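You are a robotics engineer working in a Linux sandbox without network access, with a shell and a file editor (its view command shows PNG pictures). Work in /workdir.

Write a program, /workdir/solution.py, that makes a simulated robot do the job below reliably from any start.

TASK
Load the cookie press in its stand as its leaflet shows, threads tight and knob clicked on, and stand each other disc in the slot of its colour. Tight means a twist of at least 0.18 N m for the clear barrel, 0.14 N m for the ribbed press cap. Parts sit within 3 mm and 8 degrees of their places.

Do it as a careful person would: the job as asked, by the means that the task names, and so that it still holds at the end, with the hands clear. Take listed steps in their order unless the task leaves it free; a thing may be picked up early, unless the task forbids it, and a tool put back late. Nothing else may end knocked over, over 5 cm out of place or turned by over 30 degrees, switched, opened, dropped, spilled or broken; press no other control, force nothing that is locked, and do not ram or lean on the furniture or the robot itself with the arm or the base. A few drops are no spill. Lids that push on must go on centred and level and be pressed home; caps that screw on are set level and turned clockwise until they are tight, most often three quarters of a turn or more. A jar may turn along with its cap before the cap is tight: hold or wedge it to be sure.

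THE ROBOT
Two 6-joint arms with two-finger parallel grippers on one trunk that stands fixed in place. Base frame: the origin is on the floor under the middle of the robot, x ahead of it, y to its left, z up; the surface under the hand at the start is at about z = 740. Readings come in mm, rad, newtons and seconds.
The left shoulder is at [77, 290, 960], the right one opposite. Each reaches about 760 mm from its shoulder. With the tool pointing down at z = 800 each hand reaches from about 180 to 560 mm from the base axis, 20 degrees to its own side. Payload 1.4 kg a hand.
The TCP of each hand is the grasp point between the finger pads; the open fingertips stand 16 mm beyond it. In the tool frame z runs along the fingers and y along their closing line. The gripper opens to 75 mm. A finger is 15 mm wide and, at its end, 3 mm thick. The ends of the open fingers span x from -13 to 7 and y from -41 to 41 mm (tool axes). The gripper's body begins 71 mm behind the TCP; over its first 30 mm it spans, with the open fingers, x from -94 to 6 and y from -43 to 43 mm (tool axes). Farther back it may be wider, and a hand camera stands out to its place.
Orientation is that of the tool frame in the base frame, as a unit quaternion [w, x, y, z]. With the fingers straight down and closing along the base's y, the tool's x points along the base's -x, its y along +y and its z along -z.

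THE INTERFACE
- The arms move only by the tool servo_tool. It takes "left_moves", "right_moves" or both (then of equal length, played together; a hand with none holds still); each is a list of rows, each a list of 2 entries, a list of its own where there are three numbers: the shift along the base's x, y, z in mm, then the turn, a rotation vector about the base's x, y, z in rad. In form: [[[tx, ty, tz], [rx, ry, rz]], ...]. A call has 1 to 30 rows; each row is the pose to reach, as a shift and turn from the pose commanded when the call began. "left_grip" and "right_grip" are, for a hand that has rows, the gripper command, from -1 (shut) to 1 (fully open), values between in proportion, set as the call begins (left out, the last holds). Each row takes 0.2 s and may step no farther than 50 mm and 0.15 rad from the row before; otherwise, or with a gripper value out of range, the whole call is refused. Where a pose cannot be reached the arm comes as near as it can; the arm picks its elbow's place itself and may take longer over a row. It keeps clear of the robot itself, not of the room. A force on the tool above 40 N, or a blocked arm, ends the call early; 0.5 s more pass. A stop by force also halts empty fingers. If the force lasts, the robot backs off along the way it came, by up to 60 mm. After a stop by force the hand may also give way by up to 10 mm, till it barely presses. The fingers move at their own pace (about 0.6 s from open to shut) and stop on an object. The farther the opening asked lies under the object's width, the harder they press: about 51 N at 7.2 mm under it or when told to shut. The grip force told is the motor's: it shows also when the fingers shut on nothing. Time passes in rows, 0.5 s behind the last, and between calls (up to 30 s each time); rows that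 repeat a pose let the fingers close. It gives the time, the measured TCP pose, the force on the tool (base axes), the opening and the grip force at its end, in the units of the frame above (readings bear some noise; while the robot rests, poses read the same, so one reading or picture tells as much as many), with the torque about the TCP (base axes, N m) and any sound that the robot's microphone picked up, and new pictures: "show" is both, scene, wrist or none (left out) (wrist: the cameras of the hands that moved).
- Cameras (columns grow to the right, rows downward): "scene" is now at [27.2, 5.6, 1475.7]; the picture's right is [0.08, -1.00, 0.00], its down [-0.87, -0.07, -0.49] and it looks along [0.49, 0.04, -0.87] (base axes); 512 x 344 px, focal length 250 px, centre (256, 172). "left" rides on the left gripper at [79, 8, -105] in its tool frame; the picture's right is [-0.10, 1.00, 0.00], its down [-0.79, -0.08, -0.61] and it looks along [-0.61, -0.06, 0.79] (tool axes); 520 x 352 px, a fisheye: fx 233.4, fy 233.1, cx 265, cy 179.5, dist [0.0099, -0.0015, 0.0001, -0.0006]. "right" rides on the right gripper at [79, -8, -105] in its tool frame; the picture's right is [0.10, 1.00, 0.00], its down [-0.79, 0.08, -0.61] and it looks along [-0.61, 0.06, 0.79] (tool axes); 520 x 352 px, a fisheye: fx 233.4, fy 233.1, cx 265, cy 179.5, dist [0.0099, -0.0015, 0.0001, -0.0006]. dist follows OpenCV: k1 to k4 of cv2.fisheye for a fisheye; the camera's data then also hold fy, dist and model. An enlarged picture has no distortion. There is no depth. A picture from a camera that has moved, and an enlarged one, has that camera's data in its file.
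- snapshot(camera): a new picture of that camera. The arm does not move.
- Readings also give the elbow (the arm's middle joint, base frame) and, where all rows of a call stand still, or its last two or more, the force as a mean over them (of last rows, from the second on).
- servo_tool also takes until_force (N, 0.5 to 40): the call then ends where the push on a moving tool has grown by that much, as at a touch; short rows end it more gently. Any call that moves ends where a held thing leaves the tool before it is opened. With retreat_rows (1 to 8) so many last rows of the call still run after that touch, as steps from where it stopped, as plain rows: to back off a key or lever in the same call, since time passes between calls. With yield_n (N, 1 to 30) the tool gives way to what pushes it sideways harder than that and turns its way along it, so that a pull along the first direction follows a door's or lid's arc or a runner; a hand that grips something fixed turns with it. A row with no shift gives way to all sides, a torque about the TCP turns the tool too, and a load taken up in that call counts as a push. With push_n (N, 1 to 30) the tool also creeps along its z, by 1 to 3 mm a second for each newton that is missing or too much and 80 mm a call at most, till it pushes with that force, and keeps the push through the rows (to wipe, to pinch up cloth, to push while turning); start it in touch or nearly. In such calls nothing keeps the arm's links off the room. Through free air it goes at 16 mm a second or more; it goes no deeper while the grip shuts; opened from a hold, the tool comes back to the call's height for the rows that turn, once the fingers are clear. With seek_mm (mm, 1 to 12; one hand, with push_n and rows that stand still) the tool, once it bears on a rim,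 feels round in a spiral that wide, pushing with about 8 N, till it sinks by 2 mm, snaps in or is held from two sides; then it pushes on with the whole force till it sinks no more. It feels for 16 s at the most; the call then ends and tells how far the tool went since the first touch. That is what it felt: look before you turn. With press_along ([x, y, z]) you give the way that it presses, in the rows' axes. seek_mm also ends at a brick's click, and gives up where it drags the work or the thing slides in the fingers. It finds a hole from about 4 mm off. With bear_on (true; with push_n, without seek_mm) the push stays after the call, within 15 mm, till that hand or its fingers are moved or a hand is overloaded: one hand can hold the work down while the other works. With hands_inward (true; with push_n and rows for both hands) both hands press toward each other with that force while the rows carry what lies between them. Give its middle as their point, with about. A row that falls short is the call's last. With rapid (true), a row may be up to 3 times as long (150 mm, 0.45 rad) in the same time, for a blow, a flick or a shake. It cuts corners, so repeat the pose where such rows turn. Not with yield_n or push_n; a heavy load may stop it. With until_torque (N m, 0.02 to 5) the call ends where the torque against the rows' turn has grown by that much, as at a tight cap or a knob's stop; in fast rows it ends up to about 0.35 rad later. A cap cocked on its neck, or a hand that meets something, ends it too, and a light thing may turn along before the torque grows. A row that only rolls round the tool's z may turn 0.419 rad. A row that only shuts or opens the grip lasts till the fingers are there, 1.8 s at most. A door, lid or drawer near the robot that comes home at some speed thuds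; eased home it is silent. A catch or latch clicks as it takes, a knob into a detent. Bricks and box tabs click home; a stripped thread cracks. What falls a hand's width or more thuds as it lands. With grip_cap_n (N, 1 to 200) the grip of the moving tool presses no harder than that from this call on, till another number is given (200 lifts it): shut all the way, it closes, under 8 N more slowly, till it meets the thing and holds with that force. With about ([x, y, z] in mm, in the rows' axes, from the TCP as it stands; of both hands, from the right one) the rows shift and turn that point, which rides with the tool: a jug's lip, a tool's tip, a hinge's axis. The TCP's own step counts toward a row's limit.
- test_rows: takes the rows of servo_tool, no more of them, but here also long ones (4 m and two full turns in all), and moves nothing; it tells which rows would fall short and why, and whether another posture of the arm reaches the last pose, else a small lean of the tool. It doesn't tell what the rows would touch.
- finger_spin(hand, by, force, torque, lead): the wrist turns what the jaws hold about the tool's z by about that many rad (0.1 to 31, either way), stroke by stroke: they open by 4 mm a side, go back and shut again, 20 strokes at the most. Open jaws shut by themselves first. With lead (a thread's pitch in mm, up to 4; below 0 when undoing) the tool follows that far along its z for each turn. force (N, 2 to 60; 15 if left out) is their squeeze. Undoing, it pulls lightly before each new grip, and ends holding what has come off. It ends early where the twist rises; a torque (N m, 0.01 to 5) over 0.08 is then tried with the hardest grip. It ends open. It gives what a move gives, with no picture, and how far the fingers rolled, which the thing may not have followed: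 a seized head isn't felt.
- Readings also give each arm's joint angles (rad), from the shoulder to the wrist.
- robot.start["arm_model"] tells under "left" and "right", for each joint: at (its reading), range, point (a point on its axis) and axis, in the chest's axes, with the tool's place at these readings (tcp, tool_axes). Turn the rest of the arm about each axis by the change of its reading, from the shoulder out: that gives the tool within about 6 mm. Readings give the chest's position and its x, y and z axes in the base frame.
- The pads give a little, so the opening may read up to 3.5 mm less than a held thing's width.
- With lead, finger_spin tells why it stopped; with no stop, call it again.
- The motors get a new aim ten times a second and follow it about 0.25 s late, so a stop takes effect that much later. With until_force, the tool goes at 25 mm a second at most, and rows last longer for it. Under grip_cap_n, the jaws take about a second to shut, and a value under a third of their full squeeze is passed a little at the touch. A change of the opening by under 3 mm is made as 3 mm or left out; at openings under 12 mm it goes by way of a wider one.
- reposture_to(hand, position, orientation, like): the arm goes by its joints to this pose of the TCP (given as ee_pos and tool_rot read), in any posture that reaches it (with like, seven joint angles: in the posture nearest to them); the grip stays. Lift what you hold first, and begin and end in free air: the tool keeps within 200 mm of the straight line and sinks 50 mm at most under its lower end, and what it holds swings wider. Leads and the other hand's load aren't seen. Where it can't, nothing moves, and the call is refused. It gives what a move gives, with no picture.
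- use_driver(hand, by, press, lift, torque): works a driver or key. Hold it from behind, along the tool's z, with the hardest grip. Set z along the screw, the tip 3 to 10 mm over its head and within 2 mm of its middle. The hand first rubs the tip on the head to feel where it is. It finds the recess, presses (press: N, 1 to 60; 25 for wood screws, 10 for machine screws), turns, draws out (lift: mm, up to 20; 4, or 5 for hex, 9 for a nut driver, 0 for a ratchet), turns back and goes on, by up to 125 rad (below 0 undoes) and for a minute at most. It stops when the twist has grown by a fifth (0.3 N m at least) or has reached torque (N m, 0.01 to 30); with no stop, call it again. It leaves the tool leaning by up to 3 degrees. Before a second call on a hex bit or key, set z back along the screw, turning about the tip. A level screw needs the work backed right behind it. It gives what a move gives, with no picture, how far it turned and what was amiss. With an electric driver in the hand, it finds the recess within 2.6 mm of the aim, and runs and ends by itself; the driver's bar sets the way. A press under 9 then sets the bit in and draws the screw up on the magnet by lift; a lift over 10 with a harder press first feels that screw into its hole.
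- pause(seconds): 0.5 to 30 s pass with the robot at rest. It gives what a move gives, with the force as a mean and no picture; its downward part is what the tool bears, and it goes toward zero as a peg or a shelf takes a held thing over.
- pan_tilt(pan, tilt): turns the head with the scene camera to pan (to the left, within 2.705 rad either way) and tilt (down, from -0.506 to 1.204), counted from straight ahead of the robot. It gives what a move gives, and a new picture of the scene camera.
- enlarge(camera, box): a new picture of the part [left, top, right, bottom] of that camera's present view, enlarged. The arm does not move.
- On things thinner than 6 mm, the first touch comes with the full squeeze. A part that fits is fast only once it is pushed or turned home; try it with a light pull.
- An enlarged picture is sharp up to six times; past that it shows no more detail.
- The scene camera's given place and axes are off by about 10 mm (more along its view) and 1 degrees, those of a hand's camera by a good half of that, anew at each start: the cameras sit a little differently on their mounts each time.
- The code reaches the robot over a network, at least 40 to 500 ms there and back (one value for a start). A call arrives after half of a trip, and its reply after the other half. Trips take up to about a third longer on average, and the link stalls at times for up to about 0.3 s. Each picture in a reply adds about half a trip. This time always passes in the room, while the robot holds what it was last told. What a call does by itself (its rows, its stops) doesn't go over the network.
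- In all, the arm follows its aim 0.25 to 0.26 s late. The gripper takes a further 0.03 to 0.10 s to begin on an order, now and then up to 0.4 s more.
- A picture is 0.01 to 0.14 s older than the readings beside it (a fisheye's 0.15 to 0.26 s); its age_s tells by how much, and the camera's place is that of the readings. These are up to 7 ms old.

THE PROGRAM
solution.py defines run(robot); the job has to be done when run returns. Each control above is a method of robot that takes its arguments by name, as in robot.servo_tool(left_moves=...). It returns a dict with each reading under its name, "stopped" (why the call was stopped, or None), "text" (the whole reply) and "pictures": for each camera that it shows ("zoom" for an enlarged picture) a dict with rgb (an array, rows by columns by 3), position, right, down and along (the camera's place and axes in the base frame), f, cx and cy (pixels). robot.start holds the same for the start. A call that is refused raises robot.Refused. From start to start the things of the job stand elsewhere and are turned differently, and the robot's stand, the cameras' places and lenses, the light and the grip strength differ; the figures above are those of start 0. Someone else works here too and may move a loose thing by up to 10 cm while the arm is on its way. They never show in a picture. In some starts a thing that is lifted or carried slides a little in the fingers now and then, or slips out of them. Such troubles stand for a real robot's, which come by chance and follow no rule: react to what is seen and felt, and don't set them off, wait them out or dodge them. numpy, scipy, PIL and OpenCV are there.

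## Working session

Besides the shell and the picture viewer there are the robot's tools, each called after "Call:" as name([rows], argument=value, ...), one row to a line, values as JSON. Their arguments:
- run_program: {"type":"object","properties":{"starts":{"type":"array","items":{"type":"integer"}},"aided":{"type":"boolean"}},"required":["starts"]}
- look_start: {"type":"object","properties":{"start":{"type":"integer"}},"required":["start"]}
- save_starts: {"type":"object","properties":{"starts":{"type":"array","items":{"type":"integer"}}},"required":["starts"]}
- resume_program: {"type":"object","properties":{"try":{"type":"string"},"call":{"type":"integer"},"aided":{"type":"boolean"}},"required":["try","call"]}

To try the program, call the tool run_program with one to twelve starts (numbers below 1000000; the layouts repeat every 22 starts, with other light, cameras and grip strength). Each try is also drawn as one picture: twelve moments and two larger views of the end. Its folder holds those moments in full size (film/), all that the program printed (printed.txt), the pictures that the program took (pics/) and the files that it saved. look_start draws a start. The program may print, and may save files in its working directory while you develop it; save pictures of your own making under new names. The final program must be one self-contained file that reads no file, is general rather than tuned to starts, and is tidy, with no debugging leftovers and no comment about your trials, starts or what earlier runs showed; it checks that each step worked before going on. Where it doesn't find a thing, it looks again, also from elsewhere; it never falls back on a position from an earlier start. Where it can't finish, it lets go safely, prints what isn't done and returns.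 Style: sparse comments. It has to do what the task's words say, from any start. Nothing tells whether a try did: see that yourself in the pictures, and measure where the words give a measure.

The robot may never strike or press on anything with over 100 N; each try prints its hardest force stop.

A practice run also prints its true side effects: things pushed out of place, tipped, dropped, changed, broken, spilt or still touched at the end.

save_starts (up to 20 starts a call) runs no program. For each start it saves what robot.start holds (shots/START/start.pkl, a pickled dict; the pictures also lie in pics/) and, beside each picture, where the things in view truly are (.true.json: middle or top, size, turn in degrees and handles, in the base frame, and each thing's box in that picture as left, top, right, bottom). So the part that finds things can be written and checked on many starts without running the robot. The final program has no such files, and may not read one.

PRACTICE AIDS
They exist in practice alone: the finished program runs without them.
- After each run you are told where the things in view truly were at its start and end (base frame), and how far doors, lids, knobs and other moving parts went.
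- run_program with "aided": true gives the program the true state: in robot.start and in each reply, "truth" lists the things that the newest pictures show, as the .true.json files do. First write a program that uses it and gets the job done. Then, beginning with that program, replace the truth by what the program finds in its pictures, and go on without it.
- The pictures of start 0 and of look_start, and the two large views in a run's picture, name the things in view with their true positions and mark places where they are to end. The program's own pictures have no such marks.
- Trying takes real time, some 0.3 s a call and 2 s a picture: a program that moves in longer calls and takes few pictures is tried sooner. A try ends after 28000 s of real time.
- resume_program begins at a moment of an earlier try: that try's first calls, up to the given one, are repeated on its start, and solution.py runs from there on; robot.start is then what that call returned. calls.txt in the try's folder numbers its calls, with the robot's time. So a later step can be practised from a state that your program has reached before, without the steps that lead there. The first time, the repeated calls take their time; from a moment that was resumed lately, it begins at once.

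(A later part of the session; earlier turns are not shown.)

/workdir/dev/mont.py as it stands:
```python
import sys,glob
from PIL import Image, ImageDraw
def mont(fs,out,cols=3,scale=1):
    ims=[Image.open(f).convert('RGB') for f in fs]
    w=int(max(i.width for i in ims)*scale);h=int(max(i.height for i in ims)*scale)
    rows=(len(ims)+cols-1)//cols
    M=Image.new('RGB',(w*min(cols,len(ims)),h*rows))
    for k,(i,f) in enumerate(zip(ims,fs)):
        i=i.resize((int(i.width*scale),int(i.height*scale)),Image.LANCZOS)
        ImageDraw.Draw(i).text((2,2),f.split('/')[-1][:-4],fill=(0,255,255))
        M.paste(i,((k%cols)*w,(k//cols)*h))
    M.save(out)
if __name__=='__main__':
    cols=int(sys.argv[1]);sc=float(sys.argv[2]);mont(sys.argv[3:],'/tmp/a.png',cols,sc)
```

View /tmp/a.png

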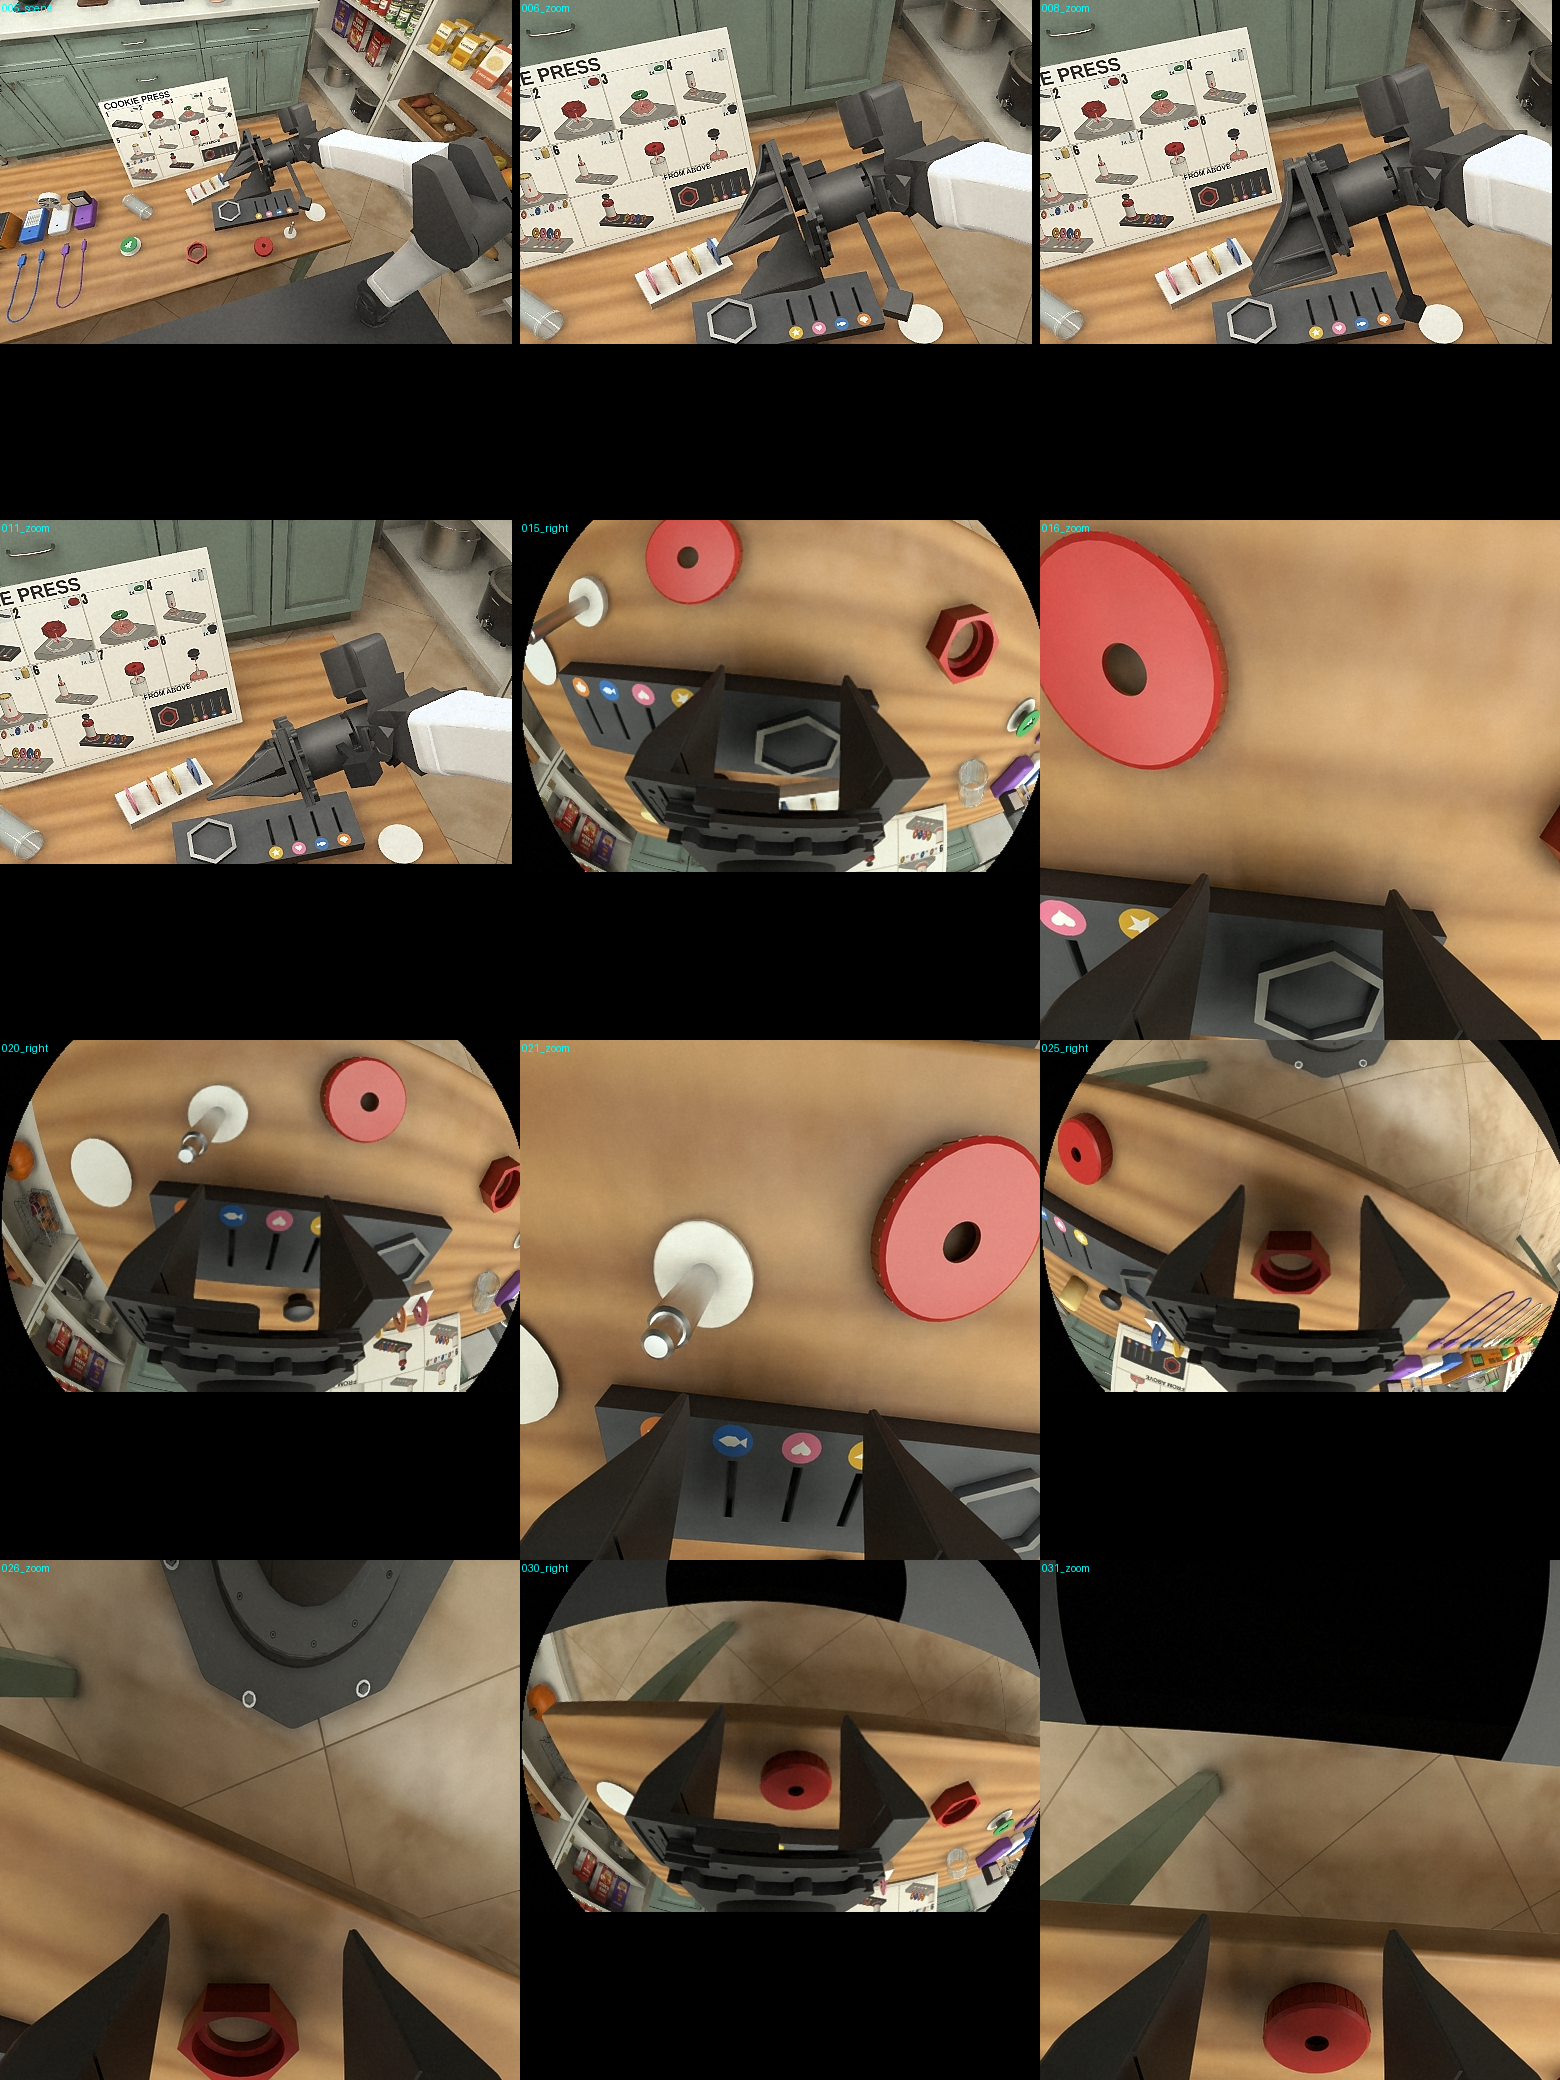

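```bash
mkdir -p /workdir/src; cd /workdir; cat > src/kin.py <<'E'
import numpy as np
from scipy.spatial.transform import Rotation

UP = np.array([0.0, 0.0, 1.0])
DOWN = np.diag([-1.0, 1.0, -1.0])


def rot(v):
    return Rotation.from_rotvec(v).as_matrix()


def rotvec(R):
    return Rotation.from_matrix(R).as_rotvec()


def pose(p=(0, 0, 0), R=None):
    T = np.eye(4)
    T[:3, 3] = p
    if R is not None:
        T[:3, :3] = R
    return T


def inv(T):
    return pose(-T[:3, :3].T @ T[:3, 3], T[:3, :3].T)


def apply(T, P):
    return np.asarray(P, float) @ T[:3, :3].T + T[:3, 3]


def rx(a):
    c, s = np.cos(a), np.sin(a)
    return np.array([[1, 0, 0], [0, c, -s], [0, s, c]])


def ry(a):
    c, s = np.cos(a), np.sin(a)
    return np.array([[c, 0, s], [0, 1, 0], [-s, 0, c]])


def rz(a):
    c, s = np.cos(a), np.sin(a)
    return np.array([[c, -s, 0], [s, c, 0], [0, 0, 1]])


def hand(yaw, tilt):
    return rz(np.radians(yaw)) @ ry(-np.radians(tilt)) @ DOWN


UPPER, FORE, WRIST = 264.0, np.hypot(245, 60), 74.0
BEND = np.arctan2(60, 245)
TCP = np.array([44.0, 0.0, 166.3])
SH = {'left': np.array([60., 300, 960]), 'right': np.array([60., -300, 960])}


def fk(side, q):
    """q: swing, shoulder, elbow, pitch, yaw, roll; all zero with upper arm upright, forearm level, tool down."""
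    R = rz(q[0])
    p = SH[side] + R @ [20, 0, 0]
    pts, axes = [SH[side], p], [UP, R[:, 1]]
    for a, link in zip(q[1:4], ([0, 0, UPPER], [245, 0, 60], [0, 0, -WRIST])):
        R = R @ ry(a)
        p = p + R @ link
        pts.append(p)
        axes.append(R[:, 1])
    axes[4] = R[:, 0]
    R = R @ rx(q[4])
    pts.append(p)
    axes.append(R[:, 2])
    R = R @ rz(q[5]) @ DOWN
    return pose(p + R @ TCP, R), np.array(pts), np.array(axes)


def ik(side, T):
    R = T[:3, :3]
    w = T[:3, 3] - R @ TCP - SH[side]
    q0 = np.arctan2(w[1], w[0])
    M = rz(-q0) @ R @ DOWN
    q4 = -np.arcsin(np.clip(M[1, 2], -1, 1))
    pitch = np.arctan2(M[0, 2], M[2, 2])
    q5 = np.arctan2(M[1, 0], M[1, 1])
    r = np.hypot(w[0], w[1]) - 20 + WRIST * np.sin(pitch)
    h = w[2] + WRIST * np.cos(pitch)
    d = np.hypot(r, h)
    inner = np.arccos(np.clip((UPPER**2 + FORE**2 - d * d) / (2 * UPPER * FORE), -1, 1))
    q1 = np.arctan2(r, h) - np.arccos(np.clip((UPPER**2 + d * d - FORE**2) / (2 * UPPER * d), -1, 1))
    q2 = np.pi / 2 + BEND - inner
    return np.array([q0, q1, q2, pitch - q1 - q2, q4, q5]), UPPER + FORE - d
E
cat > dev/truth.py <<'E'
import json,numpy as np
def truth(s):
    seen={}
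    for c in ['scene','left','right']:
        for x in json.load(open(f'/workdir/shots/{s}/pics/000_{c}.true.json'))['things']: seen[x['name']]=x
    return seen
E
cat > dev/reach.py <<'E'
import sys;sys.path[:0]=['/workdir/src','/workdir/dev']
from kin import *; from truth import truth
import pickle
from scipy.spatial.transform import Rotation as Ro
for st in (0,1):
  s=pickle.load(open(f'/workdir/shots/{st}/start.pkl','rb'))
  for side in ('left','right'):
    q=s[side+'_tool_rot'];T=pose(s[side+'_ee_pos'],Ro.from_quat([*q[1:],q[0]]).as_matrix())
    qq,m=ik(side,T);print(side,qq.round(3),m,s[side+'_joint angles'],np.abs(fk(side,qq)[0]-T).max())
def ok(side,p,yaw,tilt):
    q,m=ik(side,pose(p,hand(yaw,tilt)))
    return m>8 and abs(q[5])<1.98 and abs(q[4])<1.45 and -3.0<q[3]<-0.1+1.5708*0+0*1 +0 or False if 0 else (m>8 and abs(q[5])<1.98 and abs(q[4])<1.45 and -3.0<q[3]<0.0+0.1 or False) if 0 else (m>8 and abs(q[5])<1.98 and abs(q[4])<1.45 and -3.0<q[3]<-0.08)
def best(side,p):
    for t in sorted(range(-45,65,5),key=abs):
        y=[y for y in range(-180,180,10) if ok(side,p,y,t)]
        if len(y)>=2: return f'{t:3d}'
    return '  -'
print(sorted(set(truth(20)['chilled dough log'].items().__str__().split('\n'))), truth(20)['dough coaster'])
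for s in range(22):
    T=truth(s); st=T['slate press stand'];a=np.radians(st['yaw']);ex=np.array([np.cos(a),np.sin(a),0])
    c=np.array(st['centre']);hx=c-88*ex
    o=f'{s:2d} '
    for n,p in [('hex',[*hx[:2],785]),('top',[*hx[:2],910])]+[(k.split()[-1][:4],np.array(T[k]['centre'])+[0,0,10]) for k in ['nozzle ring','tree disc','clear barrel','chilled dough log','press piston','ribbed press cap','black palm knob','heart disc']]:
        o+=f'|{n}{best("left",p)}{best("right",p)}'
    print(o)
    if 'cookie press leaflet' in T: print(T['cookie press leaflet'])
E
python3 dev/reach.py
```

```text
left [-0.521  0.233  0.06  -0.313 -0.014  0.519] 119.77585498179303 [0.52, 0.232, 0.0, 1.63, 1.258, 1.557, 0.518] 5.684341886080802e-14
right [ 0.436  0.1    0.016 -0.125  0.011 -0.434] 112.58123445236185 [0.436, 0.099, 0.0, 1.588, 1.445, 1.56, 0.435] 1.1102230246251565e-16
left [-0.561  0.305 -0.032 -0.284  0.009  0.561] 105.03066633585934 [0.56, 0.305, 0.0, 1.538, 1.288, 1.58, 0.56] 5.684341886080802e-14
right [-0.594  0.095  0.076 -0.178 -0.003  0.588] 122.4503685751672 [-0.595, 0.096, 0.0, 1.646, 1.393, 1.573, -0.588] 5.684341886080802e-14
["dict_items([('name', 'chilled dough log'), ('centre', [417.0, -264.0, 768.0]), ('size', [39.0, 39.0, 50.0]), ('yaw', 163.0), ('tilt', 11), ('foot_top_z', [738.0, 797.0]), ('box', [181, 131, 209, 165])])"] {'name': 'dough coaster', 'centre': [389.0, -296.0, 742.0], 'size': [68.0, 68.0, 4.0], 'yaw': 87.0, 'tilt': 0, 'foot_top_z': [740.0, 744.0], 'box': [161, 107, 201, 145]}
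 0 |hex  0  0|top-15  0|ring  0  0|disc  0 45|barr  0  -|log  -  0|pist 30  0|cap  0  0|knob 45  0|disc-10 30
 1 |hex-30  -|top 35  -|ring  0  0|disc  0 30|barr  0 30|log 60  0|pist  -  0|cap  - 45|knob  -  0|disc 50  0
 2 |hex  0  0|top  0 -5|ring 45 40|disc  0-15|barr  0 35|log  -  0|pist 25  0|cap  -  0|knob 50  0|disc 45-15
 3 |hex  0 35|top  0 40|ring  0 30|disc  0  -|barr  0  -|log 45  0|pist  0  0|cap  0  0|knob-15  0|disc-15 50
 4 |hex  0 45|top  0 50|ring  0  -|disc  0  -|barr  0  -|log  - -5|pist 40  0|cap  0  0|knob  0  0|disc  0 60
 5 |hex  0  0|top  0  0|ring  0  0|disc  0-15|barr  0 45|log 60  0|pist-15  0|cap  0  0|knob  -  0|disc-15  0
{'name': 'cookie press leaflet', 'centre': [714.0, -58.0, 873.0], 'size': [420.0, 193.0, 265.0], 'yaw': -93.0, 'tilt': 0, 'foot_top_z': [740.0, 1005.0], 'box': [171, 202, 404, 355]}
 6 |hex  0  0|top-20  0|ring  0  0|disc  0-25|barr  0 30|log-20  0|pist 45  0|cap  -  0|knob  --20|disc 45-10
 7 |hex  0 -5|top  0-25|ring  0  0|disc  0 40|barr  0 55|log 55  0|pist -5  0|cap 30  0|knob-20  0|disc  0 25
 8 |hex -5  0|top-15  0|ring  0 35|disc  0  0|barr  0 45|log  -  0|pist 25  0|cap  0  0|knob  -  0|disc -5-20
 9 |hex  0  0|top  0  0|ring  0  -|disc  0  -|barr  0 55|log 50  0|pist 30  0|cap  -  0|knob  - 30|disc 30 60
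10 |hex  0-15|top  0-25|ring  0 60|disc  0  -|barr  0 50|log  -  0|pist-10  0|cap  0  0|knob 35  0|disc  0 30
{'name': 'cookie press leaflet', 'centre': [698.0, -29.0, 873.0], 'size': [420.0, 193.0, 265.0], 'yaw': -86.0, 'tilt': 0, 'foot_top_z': [740.0, 1005.0], 'box': [184, 214, 407, 359]}
11 |hex  0  0|top  0-15|ring  0  -|disc  0 40|barr  0  -|log 55  0|pist-25  0|cap 45  0|knob  -  0|disc 30 45
12 |hex  0  0|top-10  0|ring  0 45|disc  0 30|barr 30 40|log 40  0|pist  -  0|cap 30  0|knob 30  0|disc  0 20
13 |hex  0  0|top  0-10|ring  0 45|disc  0 -5|barr  0 50|log 40  0|pist  --10|cap  0  0|knob -5  0|disc 30-10
14 |hex  0  0|top-20  0|ring 30  -|disc  0  -|barr  0 25|log-10-15|pist  -  0|cap 40 35|knob  - 40|disc  0 55
15 |hex  0  0|top  0-15|ring  0 45|disc  0  -|barr  0 35|log 40  0|pist-30  0|cap  0  0|knob  - -5|disc  0-30
16 |hex  0  0|top  0  0|ring  0  -|disc  0 40|barr  0  -|log 45  0|pist 55 -5|cap  -  0|knob  -  0|disc-15 25
17 |hex  0  0|top  0  0|ring  0  0|disc  0  -|barr  0 25|log 25  0|pist-10  0|cap 50  0|knob  0  0|disc  0 40
18 |hex  0  0|top  0-15|ring  0  0|disc  0 40|barr  0  -|log 30  0|pist  - -5|cap 60  0|knob 45  0|disc-20 25
19 |hex-10  0|top-25  0|ring 30 35|disc  0  0|barr  0 55|log 25  0|pist  -  0|cap  -  0|knob 40  0|disc 45 25
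20 |hex 35  0|top 40  0|ring  0  0|disc  0 50|barr  0  -|log 50  0|pist-25  0|cap  0  0|knob  -  0|disc 30 35
21 |hex  0  0|top  0  0|ring  0  0|disc  0 35|barr  0 45|log-15  0|pist  0-20|cap  0  0|knob  0  0|disc  0  0
```

```bash
cd /workdir; cat > dev/rec.py <<'E'
import pickle,os
class Rec:
    """Wraps the robot and stores every call and reply."""
    def __init__(s,robot):
        s._r=robot;s.start=robot.start;s.Refused=robot.Refused;s.n=0;s.tag=None
        s._f=open('log.pkl','wb');pickle.dump(('start',{},robot.start,None),s._f)
    def __getattr__(s,name):
        f=getattr(s._r,name)
        def call(**kw):
            r=f(**kw);s.n+=1
            pickle.dump((name,kw,r,s.tag),s._f);s._f.flush();s.tag=None
            return r
        return call
def load(d):
    out=[]
    with open(d+'/log.pkl','rb') as f:
        while True:
            try: out.append(pickle.load(f))
            except EOFError: return out
E
cat > dev/x1.py <<'E'
import sys;sys.path[:0]=['/workdir/src','/workdir/dev']
from kin import *
from rec import Rec
def read(r,side):
    q=r[side+'_tool_rot'];return pose(r[side+'_ee_pos'],Rotation.from_quat([*q[1:],q[0]]).as_matrix())
class Arm:
    def __init__(s,robot,side):
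        s.r=robot;s.side=side;s.C=read(robot.start,side);s.last=robot.start
    def go(s,T,step=35,hold=1,tag=None,**kw):
        q,m=ik(s.side,T)
        if m<5 or abs(q[5])>2.05 or q[3]>-0.04: print('skip',T[:3,3],q,m);return None
        d=T[:3,3]-s.C[:3,3];w=rotvec(T[:3,:3]@s.C[:3,:3].T)
        n=int(max(1,np.ceil(np.linalg.norm(d)/step),np.ceil(np.linalg.norm(w)/0.13)))
        rows=[[list(d*k/n),list(w*k/n)] for k in list(range(1,n+1))+[n]*hold]
        if 'grip' in kw: kw[s.side+'_grip']=kw.pop('grip')
        s.r.tag=(s.side,T.copy(),tag)
        s.last=s.r.servo_tool(**{s.side+'_moves':rows},**kw)
        s.C=T.copy();M=read(s.last,s.side)
        if s.last['stopped'] or np.linalg.norm(M[:3,3]-T[:3,3])>20: print('!!',s.last['text'],T[:3,3]);s.C=M
        return s.last
def proj(c,P):
    d=np.array(P,float)-c['position'];x,y,z=d@c['right'],d@c['down'],d@c['along']
    if c.get('model')=='fisheye':
        r=np.hypot(x,y);t=np.arctan2(r,z);k=c['dist'];td=t*(1+k[0]*t**2+k[1]*t**4+k[2]*t**6+k[3]*t**8)
        return c['cx']+c['f']*td*x/r,c['cy']+c['fy']*td*y/r
    return c['cx']+c['f']*x/z,c['cy']+c['f']*y/z
def zoom(robot,cam,c,P,k=6):
    u,v=proj(c,P);h,w=c['rgb'].shape[:2];a,b=w/k/2,h/k/2
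    if cam!='scene': b=a
    u=np.clip(u,a,w-a);v=np.clip(v,b,h-b)
    return robot.enlarge(camera=cam,box=[float(u-a),float(v-b),float(u+a),float(v+b)])
E
cat > solution.py <<'E'
import sys;sys.path[:0]=['/workdir/src','/workdir/dev']
from x1 import *
import time
def run(robot):
    robot=Rec(robot);t0=time.time()
    L,R=Arm(robot,'left'),Arm(robot,'right')
    L.go(pose([170,520,1000],hand(65,0)));R.go(pose([170,-520,1000],hand(-65,0)))
    r=robot.pan_tilt(pan=0,tilt=1.0); c=r['pictures']['scene']
    T={t['name']:t for t in r['truth']}
    s=np.array(T['slate press stand']['centre'])
    zoom(robot,'scene',c,s,4);zoom(robot,'scene',c,s+[0,70,0]);zoom(robot,'scene',c,s+[0,-70,0])
    print('t',time.time()-t0)
    for A,sg in ((R,-1),(L,1)):
        A.go(pose([330,200*sg,940],hand(0,0)))
        b=s+[-10,30,0]
        for yaw,tilt,dz,dy in [(0,0,130,0),(0,0,80,0),(0,0,130,0),(45,0,110,0),(90,0,110,0),(45,0,110,0),(-45,0,110,0),(-90,0,110,0),(0,25,120,0),(0,-15,110,0),(0,0,110,60),(0,0,110,-60),(60*sg,-25,110,0)]:
            r=A.go(pose(b+[0,dy,dz],hand(yaw-20*sg,tilt)),show='wrist',tag='view')
            if r and dz==80:
                zoom(robot,A.side,r['pictures'][A.side],s+[0,88,10],4);zoom(robot,A.side,r['pictures'][A.side],s+[0,-30,10],4)
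        print('t',time.time()-t0)
        rng=np.random.default_rng(0)
        p=b+[0,0,110];Rr=hand(-20*sg,0)
        A.go(pose(p,Rr))
        for ax in range(3):
            for d in [1,1,1,2,2,3,3,-1,-1,-1,-2,-2,-3,-3]:
                p=p+np.eye(3)[ax]*d;A.go(pose(p,Rr),hold=0,tag='small')
        for i in range(12):
            p=p+rng.normal(0,6,3);A.go(pose(p,rot(rng.normal(0,.03,3))@Rr),hold=0,tag='rand')
        print('t',time.time()-t0)
        A.go(pose([330,200*sg,940],hand(0,0)));A.go(pose([170,520*sg,1000],hand(65*sg,0)))
E
```

```text
(no output)
```

Call:
run_program(starts=[15,17], aided=true)

```text
start 15: the program ran to its end; ended at 121 s after 88 calls; force stops 0; side effects: none; picture: runs/007_start15/film.png
truly, at the start (base frame, mm): slate press stand middle [405.0, 15.0, 755.0], turned -90.0 degrees; nozzle ring middle [522.0, 163.0, 750.0], turned 11.0 degrees; tree disc middle [444.0, 370.0, 759.0], turned -91.0 degrees; chilled dough log middle [457.0, -205.0, 765.0], turned -154.0 degrees; press piston middle [349.0, -212.0, 779.0], turned -101.0 degrees; star disc middle [505.0, 5.0, 769.0], turned -4.0 degrees; heart disc middle [510.0, 77.0, 769.0], turned -4.0 degrees; fish disc middle [503.0, -31.0, 769.0], turned -4.0 degrees; shell disc middle [508.0, 41.0, 769.0], turned -4.0 degrees; clear barrel middle [390.0, 223.0, 764.0], turned 174.0 degrees; ribbed press cap middle [285.0, 96.0, 748.0], turned 103.0 degrees; black palm knob middle [608.0, -249.0, 754.0], turned -66.0 degrees; dough coaster middle [325.0, -285.0, 742.0], turned 90.0 degrees; white disc holder middle [507.0, 23.0, 749.0], turned -94.0 degrees; disc rest middle [444.0, 370.0, 749.0], turned 89.0 degrees; purple round plug middle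 [413.0, 444.0, 746.0], turned -90.0 degrees
truly, at the end (base frame, mm): slate press stand middle [405.0, 15.0, 755.0], turned -90.0 degrees; nozzle ring middle [522.0, 163.0, 750.0], turned 11.0 degrees; tree disc middle [444.0, 370.0, 759.0], turned -91.0 degrees; chilled dough log middle [457.0, -205.0, 765.0], turned -154.0 degrees; press piston middle [349.0, -212.0, 779.0], turned -101.0 degrees; star disc middle [505.0, 5.0, 769.0], turned -4.0 degrees; heart disc middle [510.0, 77.0, 769.0], turned -4.0 degrees; fish disc middle [503.0, -31.0, 769.0], turned -4.0 degrees; clear barrel middle [390.0, 223.0, 764.0], turned 174.0 degrees; ribbed press cap middle [285.0, 96.0, 748.0], turned 103.0 degrees; black palm knob middle [608.0, -249.0, 754.0], turned -66.0 degrees; purple lead middle [315.0, 470.0, 742.0]; blue lead middle [314.0, 586.0, 742.0]; purple flat plug middle [412.0, 496.0, 745.0], turned -90.0 degrees; blue round plug middle [412.0, 560.0, 746.0], turned -90.0 degrees; purple round plug middle [413.0, 444.0, 746.0], turned -90.0 degrees
dth: 75.0
left_grasp_force: 0.0
left_joint angles: [-1.103, 0.063, 0.0, 1.682, 1.398, 1.576, 0.028]
left_elbow: [77.2, 333.1, 1222.9]
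right_ee_pos: [431.8, 75.9, 868.0]
right_tool_rot: [-0.051, 0.145, 0.976, 0.154]
right_force: [-15.1, -9.8, -6.3]
right_wrist_torque: [0.97, -1.03, -0.02]
right_width: 75.0
right_grasp_force: 0.1
right_joint angles: [0.635, 1.18, 0.0, 0.506, 1.307, 1.279, 0.953]
right_elbow: [272.8, -142.9, 1060.9]
right hand out of reach, approached as far as the arm can: row 4 (row 4: joint 4 at its end (1 is at the shoulder); short by 2.0 mm and 0.052 rad)
right joints allow a turn about the tool's z of: [1.047, 0.0]
chest position: [0.1, 0.0, 960.1]
chest axes: [[1.0, 0.0, 0.0], [0.0, 1.0, 0.0], [0.0, 0.0, 1.0]]
head pan, tilt: [0.0, 1.0] [387.5381205   53.36352537 855.66095809]
skip [395.61337304  58.05139377 857.24769187] [ 0.77762655  1.31636752 -1.33062532  0.05272373  0.02284704 -0.36930365] -21.662123880291915
skip [406.42318226  65.94201636 859.39197434] [ 0.78595907  1.31431159 -1.33062532  0.04161679 -0.02595967 -0.41752528] -31.70788129161383
skip [398.69301348  68.31274872 861.97115651] [ 0.7917003   1.29580276 -1.33062532 -0.00488935 -0.01099646 -0.46226996] -13.517669821021059
skip [396.074402    61.29393727 872.40736377] [ 0.78447503  1.28480472 -1.33062532  0.06332937 -0.00348944 -0.44319711] -22.698789328401176
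skip [405.57523927  69.2161032  876.20747951] [ 0.79729181  1.28989871 -1.33062532  0.08868068 -0.04554328 -0.42880029] -42.78797112883615
t 75.52943515777588
!! time_s: 34.3
left_ee_pos: [170.6, 517.7, 999.6]
left_tool_rot: [-0.002, -0.536, 0.844, 0.002]
left_force: [-0.1, -2.1, -1.0]
left_wrist_torque: [-0.01, 0.05, -0.02]
left_width: 75.0
left_grasp_force: 0.1
left_joint angles: [-1.103, 0.063, 0.0, 1.681, 1.398, 1.576, 0.028]
left_elbow: [77.2, 333.1, 1222.9]
right_ee_pos: [293.7, -228.4, 942.1]
right_tool_rot: [-0.065, 0.028, 0.994, -0.087]
right_force: [5.3, 2.0, 1.7]
right_wrist_torque: [0.04, 0.08, -0.06]
right_width: 75.0
right_grasp_force: 0.1
right_joint angles: [0.314, 0.229, 0.0, 1.763, 1.33, 1.691, 0.38]
right_elbow: [135.9, -275.1, 1217.1]
right joints allow a turn about the tool's z of: [1.745, -2.618]
chest position: [0.1, 0.0, 960.1]
chest axes: [[1.0, 0.0, 0.0], [0.0, 1.0, 0.0], [0.0, 0.0, 1.0]]
head pan, tilt: [0.0, 1.0] [ 330. -200.  940.]
skip [395.  45. 865.] [-0.60012799  1.32508485 -1.33062532  0.25948579 -0.06434357  0.24284529] -1.2275538368303387
t 168.3040325641632
t 254.75264978408813

start 17: the program ran to its end; ended at 192 s after 143 calls; force stops 0; side effects: none; picture: runs/007_start17/film.png
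truly, at the start (base frame, mm): slate press stand middle [414.0, -34.0, 755.0], turned -80.0 degrees; nozzle ring middle [281.0, 72.0, 750.0], turned -170.0 degrees; tree disc middle [392.0, 339.0, 759.0], turned -75.0 degrees; chilled dough log middle [222.0, -254.0, 765.0], turned 179.0 degrees; press piston middle [294.0, -198.0, 779.0], turned -171.0 degrees; star disc middle [542.0, 52.0, 769.0], turned 0.0 degrees; heart disc middle [542.0, 124.0, 769.0], turned 0.0 degrees; fish disc middle [542.0, 16.0, 769.0], turned 0.0 degrees; shell disc middle [542.0, 88.0, 769.0], turned 0.0 degrees; clear barrel middle [294.0, 237.0, 764.0], turned -11.0 degrees; ribbed press cap middle [450.0, -246.0, 748.0], turned -145.0 degrees; black palm knob middle [297.0, -63.0, 754.0], turned 95.0 degrees; dough coaster middle [325.0, -285.0, 742.0], turned 90.0 degrees; disc rest middle [392.0, 339.0, 749.0], turned 105.0 degrees; white disc holder middle [542.0, 70.0, 749.0], turned -90.0 degrees; purple round plug middle [413.0, 444.0, 746.0], turned -90.0 degrees
truly, at the end (base frame, mm): slate press stand middle [414.0, -34.0, 755.0], turned -80.0 degrees; nozzle ring middle [281.0, 72.0, 750.0], turned -170.0 degrees; tree disc middle [392.0, 339.0, 759.0], turned -75.0 degrees; chilled dough log middle [222.0, -254.0, 765.0], turned 179.0 degrees; press piston middle [294.0, -198.0, 779.0], turned -171.0 degrees; star disc middle [542.0, 52.0, 769.0], turned 0.0 degrees; fish disc middle [542.0, 16.0, 769.0], turned 0.0 degrees; shell disc middle [542.0, 88.0, 769.0], turned 0.0 degrees; clear barrel middle [294.0, 237.0, 764.0], turned -11.0 degrees; ribbed press cap middle [450.0, -246.0, 748.0], turned -145.0 degrees; black palm knob middle [297.0, -63.0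, 754.0], turned 95.0 degrees; purple lead middle [315.0, 470.0, 742.0]; blue lead middle [314.0, 586.0, 742.0]; purple flat plug middle [412.0, 496.0, 745.0], turned -90.0 degrees; blue round plug middle [412.0, 560.0, 746.0], turned -90.0 degrees; purple round plug middle [413.0, 444.0, 746.0], turned -90.0 degrees
t 19.877912998199463
skip [404.  -4. 865.] [ 0.65392913  1.338772   -1.33062532  0.2420895   0.0777662  -0.29507737] -31.451609055927634
skip [404.  56. 865.] [ 0.76649814  1.29578161 -1.33062532  0.03484371 -0.         -0.41743229] -18.814573060855082
t 102.34279727935791
skip [404.61337304   9.05139377 857.24769187] [ 0.69692191  1.18759389 -1.09333085 -0.05408148  0.01967253 -0.2886432 ] 3.6274473346702507
skip [415.42318226  16.94201636 859.39197434] [ 0.70725917  1.30125614 -1.33062532  0.05255313 -0.02786843 -0.33882   ] -5.781655182237955
skip [405.074402    12.29393727 872.40736377] [ 0.70378798  1.16870085 -1.12291744 -0.02861279 -0.00488921 -0.36252149] 2.7800406087329748
skip [414.57523927  20.2161032  876.20747951] [ 0.71994482  1.27558172 -1.33062532  0.09933639 -0.04911131 -0.35144894] -16.45559709232373
t 195.6786653995514
skip [404.  -4. 865.] [-0.66569676  1.34075712 -1.33062532  0.23919917 -0.08067512  0.30651568] -36.16576625667176
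skip [404. -64. 865.] [-0.7771597   1.29858536 -1.33062532  0.03203996 -0.          0.42809385] -24.186676315993395
t 281.9735314846039
skip [417.  -4. 865.] [-0.67530966  1.14933194 -1.05757372 -0.09175822 -0.          0.32624381] 4.801201366345424
t 380.0046179294586
```

```bash
cd /workdir; ls -la --time-style=full-iso runs/007_start15/log.pkl runs/007_start17/log.pkl runs/007_start1[57]/solution.py solution.py; cat > dev/fric.py <<'E'
import sys;sys.path[:0]=['/workdir/src','/workdir/dev']
from x1 import *
from rec import load
np.set_printoptions(precision=2,suppress=True,linewidth=200,sign=' ')
L=load(sys.argv[1]);t=0
for name,kw,r,tag in L:
    if tag and tag[0]==sys.argv[2]:
        side,T,tg=tag;M=read(r,side)
        qc=ik(side,T)[0];qm=ik(side,M)[0]
        if 'prev' in globals():
            print(f'{r["time_s"]-t:.1f}',(tg or '')[:2],'dqc',np.round((qc-pc)*1000).astype(int),'dq',np.round((qm-prev)*1000).astype(int),'e',np.round((qc-qm)*1000).astype(int),(M[:3,3]-T[:3,3]).round(1),r[side+'_force'])
        prev=qm;pc=qc
    t=r.get('time_s',t)
E
python3 dev/fric.py runs/007_start17 left
```

```text
-rw-r--r-- 1 agent agent 15685875 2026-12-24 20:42:06.024867824 +0000 runs/007_start15/log.pkl
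-rw-r--r-- 1 agent agent     1633 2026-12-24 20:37:41.975263710 +0000 runs/007_start15/solution.py
-rw-r--r-- 1 agent agent 19754158 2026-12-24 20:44:10.480873073 +0000 runs/007_start17/log.pkl
-rw-r--r-- 1 agent agent     1633 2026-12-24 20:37:38.588693048 +0000 runs/007_start17/solution.py
-rw-r--r-- 1 agent agent     1633 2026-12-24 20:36:30.580853676 +0000 solution.py
3.2  dqc [-1420   160    54  -214     0   285] dq [-1411   154    48  -207   -11   282] e [ -9  20 -11  -8   8  -1] [-4.   2.3  3.3] [-4.7, 1.8, -0.9]
2.3 vi dqc [ -383   835 -1129   294     0    34] dq [ -390   839 -1116   269     2    38] e [ -2  15 -24  18   7  -5] [ 0.2 -0.6  0.9] [-10.7, 7.7, -1.9]
1.5 vi dqc [   0  -17  231 -214    0    0] dq [   0   23  154 -163    1    0] e [ -2 -25  53 -34   6  -5] [ 1.7 -1.5  1.6] [6.8, -6.0, 2.0]
2.3 vi dqc [   0   17 -231  214    0    0] dq [   2  -18 -187  179   -1   -1] e [-4 10  9  1  7 -3] [ 2.6 -1.5  6.2] [-7.8, 6.1, -1.1]
2.5 vi dqc [  52 -164  386 -222    0  733] dq [  43 -135  391 -217    1  721] e [  5 -19   4  -4   6   8] [-3.5 -1.2 -6.9] [6.1, -5.0, -0.5]
2.5 vi dqc [   8 -162  287 -125    0  778] dq [  13 -159  285 -123    0  775] e [  0 -22   7  -6   5  11] [-2.3  0.3 -7.6] [5.9, -3.6, -0.3]
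2.5 vi dqc [  -8  162 -287  125    0 -778] dq [  -5  128 -277  118    2 -760] e [-2 12 -3  1  3 -7] [ 1.  -0.4  4.6] [-6.5, 4.8, -1.7]
3.7 vi dqc [ -120   141  -262   121     0 -1451] dq [ -120   175  -286   138     0 -1450] e [ -2 -22  22 -15   3  -8] [-0.8  0.6 -4.7] [4.4, -3.9, -0.7]
2.5 vi dqc [ -51 -148  276 -128    0 -735] dq [ -51 -157  300 -140    0 -737] e [ -2 -14  -2  -3   3  -6] [-1.9  2.2 -6.6] [5.8, -5.1, 0.9]
3.7 vi dqc [  60 -334  541 -612  166 1477] dq [  58 -325  522 -598  158 1460] e [  1 -23  17 -17  11  10] [-1.9 -0.5 -6.2] [4.1, -4.1, -0.3]
1.9 vi dqc [ 158  269 -424  561 -166 -124] dq [ 155  226 -391  530 -145 -108] e [  3  20 -16  14 -10  -6] [ 0.7 -0.3  3.9] [-4.4, 2.9, -1.2]
2.9 vi dqc [  93  222 -269  216 -404  919] dq [  93  266 -306  247 -404  904] e [  3 -24  21 -17 -10   9] [-1.6  1.  -6.2] [-2.8, 2.2, -1.7]
2.9  dqc [-193   -4 -133  -32  404 -819] dq [-186   -7 -121  -38  384 -803] e [ -4 -20   9 -11  10  -8] [-1.9  1.3 -6.3] [8.5, -7.3, 0.7]
0.9 sm dqc [  1   6 -12   6   0  -1] dq [ 1  0  0  3  1 -1] e [ -3 -14  -3  -8   9  -8] [-3.1  2.1 -6.2] [-3.9, 2.5, -2.3]
1.1 sm dqc [  1   7 -13   6   0  -1] dq [  1   2 -32   7  -1  -3] e [-3 -9 16 -8 10 -7] [ 0.3 -1.1 -0.2] [7.3, -6.7, 0.0]
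0.9 sm dqc [  1   7 -13   6   0  -1] dq [ 0 -5 10 -5  2  0] e [-1  2 -7  3  8 -8] [-1.1 -0.4 -0.5] [-4.4, 3.6, -1.6]
1.0 sm dqc [  3  14 -27  13   0  -3] dq [  3   1 -21   5  -1  -2] e [ -2  15 -14  11   9  -8] [ 0.1 -1.6  3.6] [-7.0, 5.0, -0.6]
1.0 sm dqc [  3  15 -29  14   0  -3] dq [  1  22 -43  22   0  -1] e [  0   9   0   3   9 -10] [ 0.1 -2.6  4.1] [-7.2, 5.6, -1.2]
0.9 sm dqc [  4  25 -49  24   0  -4] dq [  1  15 -29  14   0  -3] e [  3  19 -20  12   9 -11] [-1.6 -3.2  4.1] [-8.7, 7.1, -1.4]
1.0 sm dqc [  2  19 -37  18   0  -2] dq [  4  19 -38  18   1  -4] e [  2  19 -19  13   8  -9] [-0.7 -2.8  4.4] [-8.1, 5.5, -2.2]
0.9 sm dqc [ -1 -10  19  -9   0   1] dq [ 0  2 -3  2  0  0] e [ 1  8  4  2  8 -8] [ 0.4 -2.9  4.4] [-7.0, 4.4, -1.4]
1.0 sm dqc [-1 -9 18 -9  0  1] dq [-1  8  1  4 -1 -1] e [  0  -9  21 -11   9  -5] [-0.4 -1.9  0.7] [4.5, -4.1, 2.0]
1.0 sm dqc [ -2 -17  33 -16   0   2] dq [-1  0 29 -4  0  1] e [ -1 -27  25 -23   9  -4] [-2.8  0.8 -5.6] [6.7, -5.1, 0.1]
1.0 sm dqc [ -2 -16  31 -15   0   2] dq [ -3 -20  45 -25   0   1] e [  0 -22  10 -13   9  -3] [-3.2  0.7 -7. ] [13.3, -11.1, 0.3]
1.0 sm dqc [ -4 -22  42 -20   0   4] dq [ -1 -29  57 -28   0  -1] e [ -4 -15  -4  -5   9   2] [-2.7  2.5 -7.2] [12.2, -8.5, 1.7]
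1.1 sm dqc [ -4 -20  38 -18   0   4] dq [ -3 -10  23 -13   0   1] e [ -5 -25  10 -10   9   5] [-1.5  2.2 -8. ] [13.4, -9.6, 1.5]
0.9 sm dqc [ 2 -5 10 -5  0 -2] dq [-1 -5 10 -5  0  1] e [ -2 -25  11 -10   9   3] [-2.2  1.2 -8.2] [7.7, -5.5, 0.7]
1.0 sm dqc [ 2 -5 10 -5  0 -2] dq [ 2 -4  4  2  1 -2] e [ -2 -27  16 -17   8   3] [-2.4  1.7 -7.4] [-0.6, 0.6, -0.5]
1.0 sm dqc [ 2 -5 10 -5  0 -2] dq [  1  -6  12 -10   0   1] e [ -2 -26  14 -11   8   0] [-1.9  0.8 -7.6] [8.0, -6.7, 1.4]
1.0 sm dqc [  3 -10  19  -9   0  -3] dq [  2 -13  22  -8  -1  -2] e [ -1 -23  10 -12   9   0] [-2.9  0.8 -7. ] [6.8, -6.3, 0.6]
0.9 sm dqc [ 3 -9 18 -8  0 -3] dq [  1 -12  21 -11   1   1] e [  1 -20   7 -10   8  -5] [-3.4  0.  -6.6] [11.4, -9.4, 0.9]
1.0 sm dqc [  5 -14  26 -12   0  -5] dq [  4 -12  25 -10  -2  -2] e [  2 -22   8 -12  10  -7] [-4.3 -0.3 -7.2] [2.8, -3.0, -0.9]
1.0 sm dqc [  5 -13  24 -11   0  -5] dq [  4 -12  17  -9   2  -2] e [  3 -23  15 -15   8 -10] [-3.7 -1.2 -6. ] [7.2, -7.0, 0.8]
0.9 sm dqc [-2  4 -8  4  0  2] dq [ 0  2 -4  3 -1  0] e [  1 -21  10 -14   9  -9] [-3.8 -0.2 -6.1] [4.8, -4.0, 0.5]
1.0 sm dqc [-2  4 -8  4  0  2] dq [-1 -1  2 -1  0 -1] e [  1 -16   0  -9   9  -6] [-4.1  0.7 -6.1] [1.6, -1.8, 0.1]
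1.0 sm dqc [-2  4 -8  4  0  2] dq [ -1  -1 -18   1   1   1] e [  0 -10  10  -7   8  -6] [-1.2 -1.3 -1.9] [-4.2, 3.0, -1.1]
1.0 sm dqc [ -3   9 -17   8   0   3] dq [ -2   1 -14   4   0   0] e [-1 -2  7 -3  8 -2] [ 0.  -1.3  0.9] [-5.1, 4.1, -0.4]
1.0 sm dqc [ -3   9 -17   8   0   3] dq [-2 -4 -5 -1 -1  0] e [-2 12 -6  6  9  1] [ 0.7 -1.1  3.8] [-5.9, 4.9, -1.3]
0.9 sm dqc [ -5  15 -27  13   0   5] dq [ -3  15 -28  13   0   1] e [-4 11 -5  6  9  5] [ 1.4 -0.3  3.7] [-7.7, 6.7, -1.8]
1.1 sm dqc [ -5  15 -29  14   0   5] dq [ -5  15 -29  14   0   5] e [-4 12 -5  6  9  5] [ 1.3 -0.4  3.9] [-12.6, 10.6, -1.8]
0.9 sm dqc [ 0  0 -5  4  0  0] dq [  0   5 -15  11   2   0] e [-4  7  5 -1  8  5] [ 1.7 -0.4  4.2] [-12.5, 10.2, -2.7]
1.0 sm dqc [ 0  0 -5  4  0  0] dq [-1  2 -3  1 -2  1] e [-3  6  3  3  9  4] [ 1.7 -1.1  3.2] [-6.2, 6.6, -1.4]
1.1 sm dqc [ 0  1 -5  4  0  0] dq [-1 -1 -3  4  0  1] e [-3  7  1  4  9  4] [ 1.4 -1.2  3.3] [1.6, -0.8, -0.7]
1.0 sm dqc [  0   1 -10   9   0   0] dq [ 0 -1  2  0  2  0] e [ -3   9 -11  13   7   3] [ 1.3 -0.8  1.2] [-2.7, 2.1, -0.6]
1.0 sm dqc [  0   1 -11   9   0   0] dq [ 0  1 -6 12  1  0] e [ -3   9 -16  11   7   3] [ 0.   0.2  0.3] [-9.5, 9.0, -2.6]
1.1 sm dqc [  0   2 -17  14   0   0] dq [  0  -1 -18  13  -2   0] e [ -2  12 -14  11   8   3] [ 0.4 -0.6  2. ] [-8.1, 6.9, -1.9]
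0.9 sm dqc [  0   3 -18  15   0   0] dq [  0   1 -22  16   0  -2] e [ -2  14 -10  10   8   5] [ 1.  -0.9  3.7] [-7.0, 5.0, -2.8]
1.0 sm dqc [ 0 -1  6 -5  0  0] dq [ 0  2 -2  0  0  0] e [-3 11 -3  5  8  5] [ 1.3 -0.9  4.3] [-6.0, 5.9, -1.3]
0.9 sm dqc [ 0 -1  6 -5  0  0] dq [ 0  0 -1  0  0  0] e [-3 10  4  0  8  5] [ 1.3 -0.9  5.4] [-7.3, 5.3, -1.5]
1.1 sm dqc [ 0 -1  6 -5  0  0] dq [ 0  6 -4  0 -1  0] e [-3  3 14 -5  9  5] [ 1.5 -1.4  4.5] [-9.0, 8.1, -2.1]
1.0 sm dqc [ 0 -2 11 -9  0  0] dq [ 0  2  8 -5  2  2] e [-3 -1 17 -9  8  3] [ 1.1 -0.8  3.5] [2.0, -1.9, 1.4]
0.9 sm dqc [ 0 -1 11 -9  0  0] dq [ -1  -2  37 -21   1   1] e [ -2   0 -10   3   7   2] [-1.4  0.9 -2.2] [9.0, -6.8, 1.9]
1.0 sm dqc [  0  -2  15 -14   0   0] dq [ 0  5  5 -6  0  0] e [-2 -7  0 -5  7  3] [-1.5  1.1 -2.9] [3.7, -3.0, 1.6]
1.1 sm dqc [  0  -1  15 -13   0   0] dq [  0   4  15 -10   0   0] e [ -2 -12   0  -8   7   2] [-2.8  1.8 -5. ] [-2.5, 2.5, -1.5]
1.0 ra dqc [ -4 -11   3  -2  13  14] dq [ -2  -3 -12   3  11   6] e [ -3 -20  14 -13   9  10] [-1.4  1.5 -5.2] [-9.1, 6.7, -2.8]
1.0 ra dqc [ 28 -33  76 -72 -31 -37] dq [ 18 -33  84 -76 -11 -22] e [  7 -21   7  -9 -11  -5] [-3.2  0.2 -7.3] [8.2, -7.8, 0.9]
1.0 ra dqc [-24 -45 115 -58  12  13] dq [ -8 -54 133 -69   1   3] e [ -9 -12 -11   1  -1   5] [ 0.1  5.7 -7.3] [10.0, -7.0, 0.0]
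1.0 ra dqc [ -3  43 -74  69  51  23] dq [ -5  11 -81  63  38  17] e [-7 20 -4  6 12 11] [ 3.  -0.3  7.8] [3.3, -1.8, 0.3]
1.1 ra dqc [ 27 -34  77 -83 -57 -31] dq [ 16  -1  66 -66 -36 -16] e [  4 -12   7 -10  -9  -4] [-1.6  0.8 -3.3] [11.9, -8.6, 0.5]
1.0 ra dqc [-17  41 -68  70  22  21] dq [ -7   6 -43  47   6  11] e [ -6  23 -18  14   6   5] [ 2.1  0.7  5.7] [-8.0, 6.7, -0.4]
1.2 ra dqc [-21 -43  58 -28  50  55] dq [-22  -9  48 -18  46  55] e [ -4 -11  -8   4  11   5] [-1.7  1.8 -6.7] [12.1, -8.7, 0.0]
0.9 ra dqc [  51   64 -116   79  -93  -38] dq [  40   31 -115   72  -71  -26] e [  7  22  -9  11 -11  -6] [ 1.  -2.7  6.8] [-12.1, 8.0, -2.2]
1.0 ra dqc [ 21 -52  81 -78   6 -59] dq [ 29  -4  72 -61  -1 -61] e [ -1 -27   0  -7  -5  -4] [ -3.    3.6 -11.4] [8.9, -6.8, 0.2]
0.9 ra dqc [-32 -36  53 -12  67  -8] dq [-30 -54  59 -19  56  -5] e [-3 -9 -6  0  6 -8] [-1.7  1.4 -4.9] [5.1, -3.7, -0.6]
1.1 ra dqc [   5   35 -101   80  -56    7] dq [   2   11 -102   75  -39    0] e [  0  15  -5   6 -11  -1] [ 2.3  0.5  5. ] [-11.9, 8.5, -3.3]
1.0 ra dqc [ 39 -43  61 -55 -37 -10] dq [ 36  -9  54 -45 -38  -7] e [  3 -19   3  -4  -9  -3] [-1.6  1.2 -7.5] [12.3, -9.8, 0.9]
2.2  dqc [ 312 -703  848 -107   54   16] dq [ 319 -716  851 -121   35    9] e [-4 -6 -1 10 10  4] [ 1.8 -0.9 -2. ] [4.2, -2.6, 0.6]
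3.1  dqc [1420 -160  -54  214    0 -285] dq [1413 -176  -40  207   14 -273] e [  3  10 -14  16  -4  -9] [ 0.4  0.1 -1.3] [-0.8, -3.6, -2.5]
```

```bash
cd /workdir; ls runs/007_start17/pics/*.png | xargs -n1 basename | tr '\n' ' '; cd runs/007_start17/pics; python3 /workdir/dev/mont.py 3 1 $(ls *.png | sed -n '5,7p;9,11p')
```

```text
000_left.png 000_right.png 000_scene.png 004_scene.png 005_zoom.png 006_zoom.png 007_zoom.png 009_right.png 011_right.png 012_zoom.png 013_zoom.png 014_right.png 015_right.png 017_right.png 018_right.png 019_right.png 021_right.png 022_right.png 024_right.png 025_right.png 091_left.png 092_left.png 093_zoom.png 094_zoom.png 095_left.png 097_left.png 098_left.png 099_left.png 101_left.png 102_left.png 104_left.png 105_left.png 106_left.png 
```

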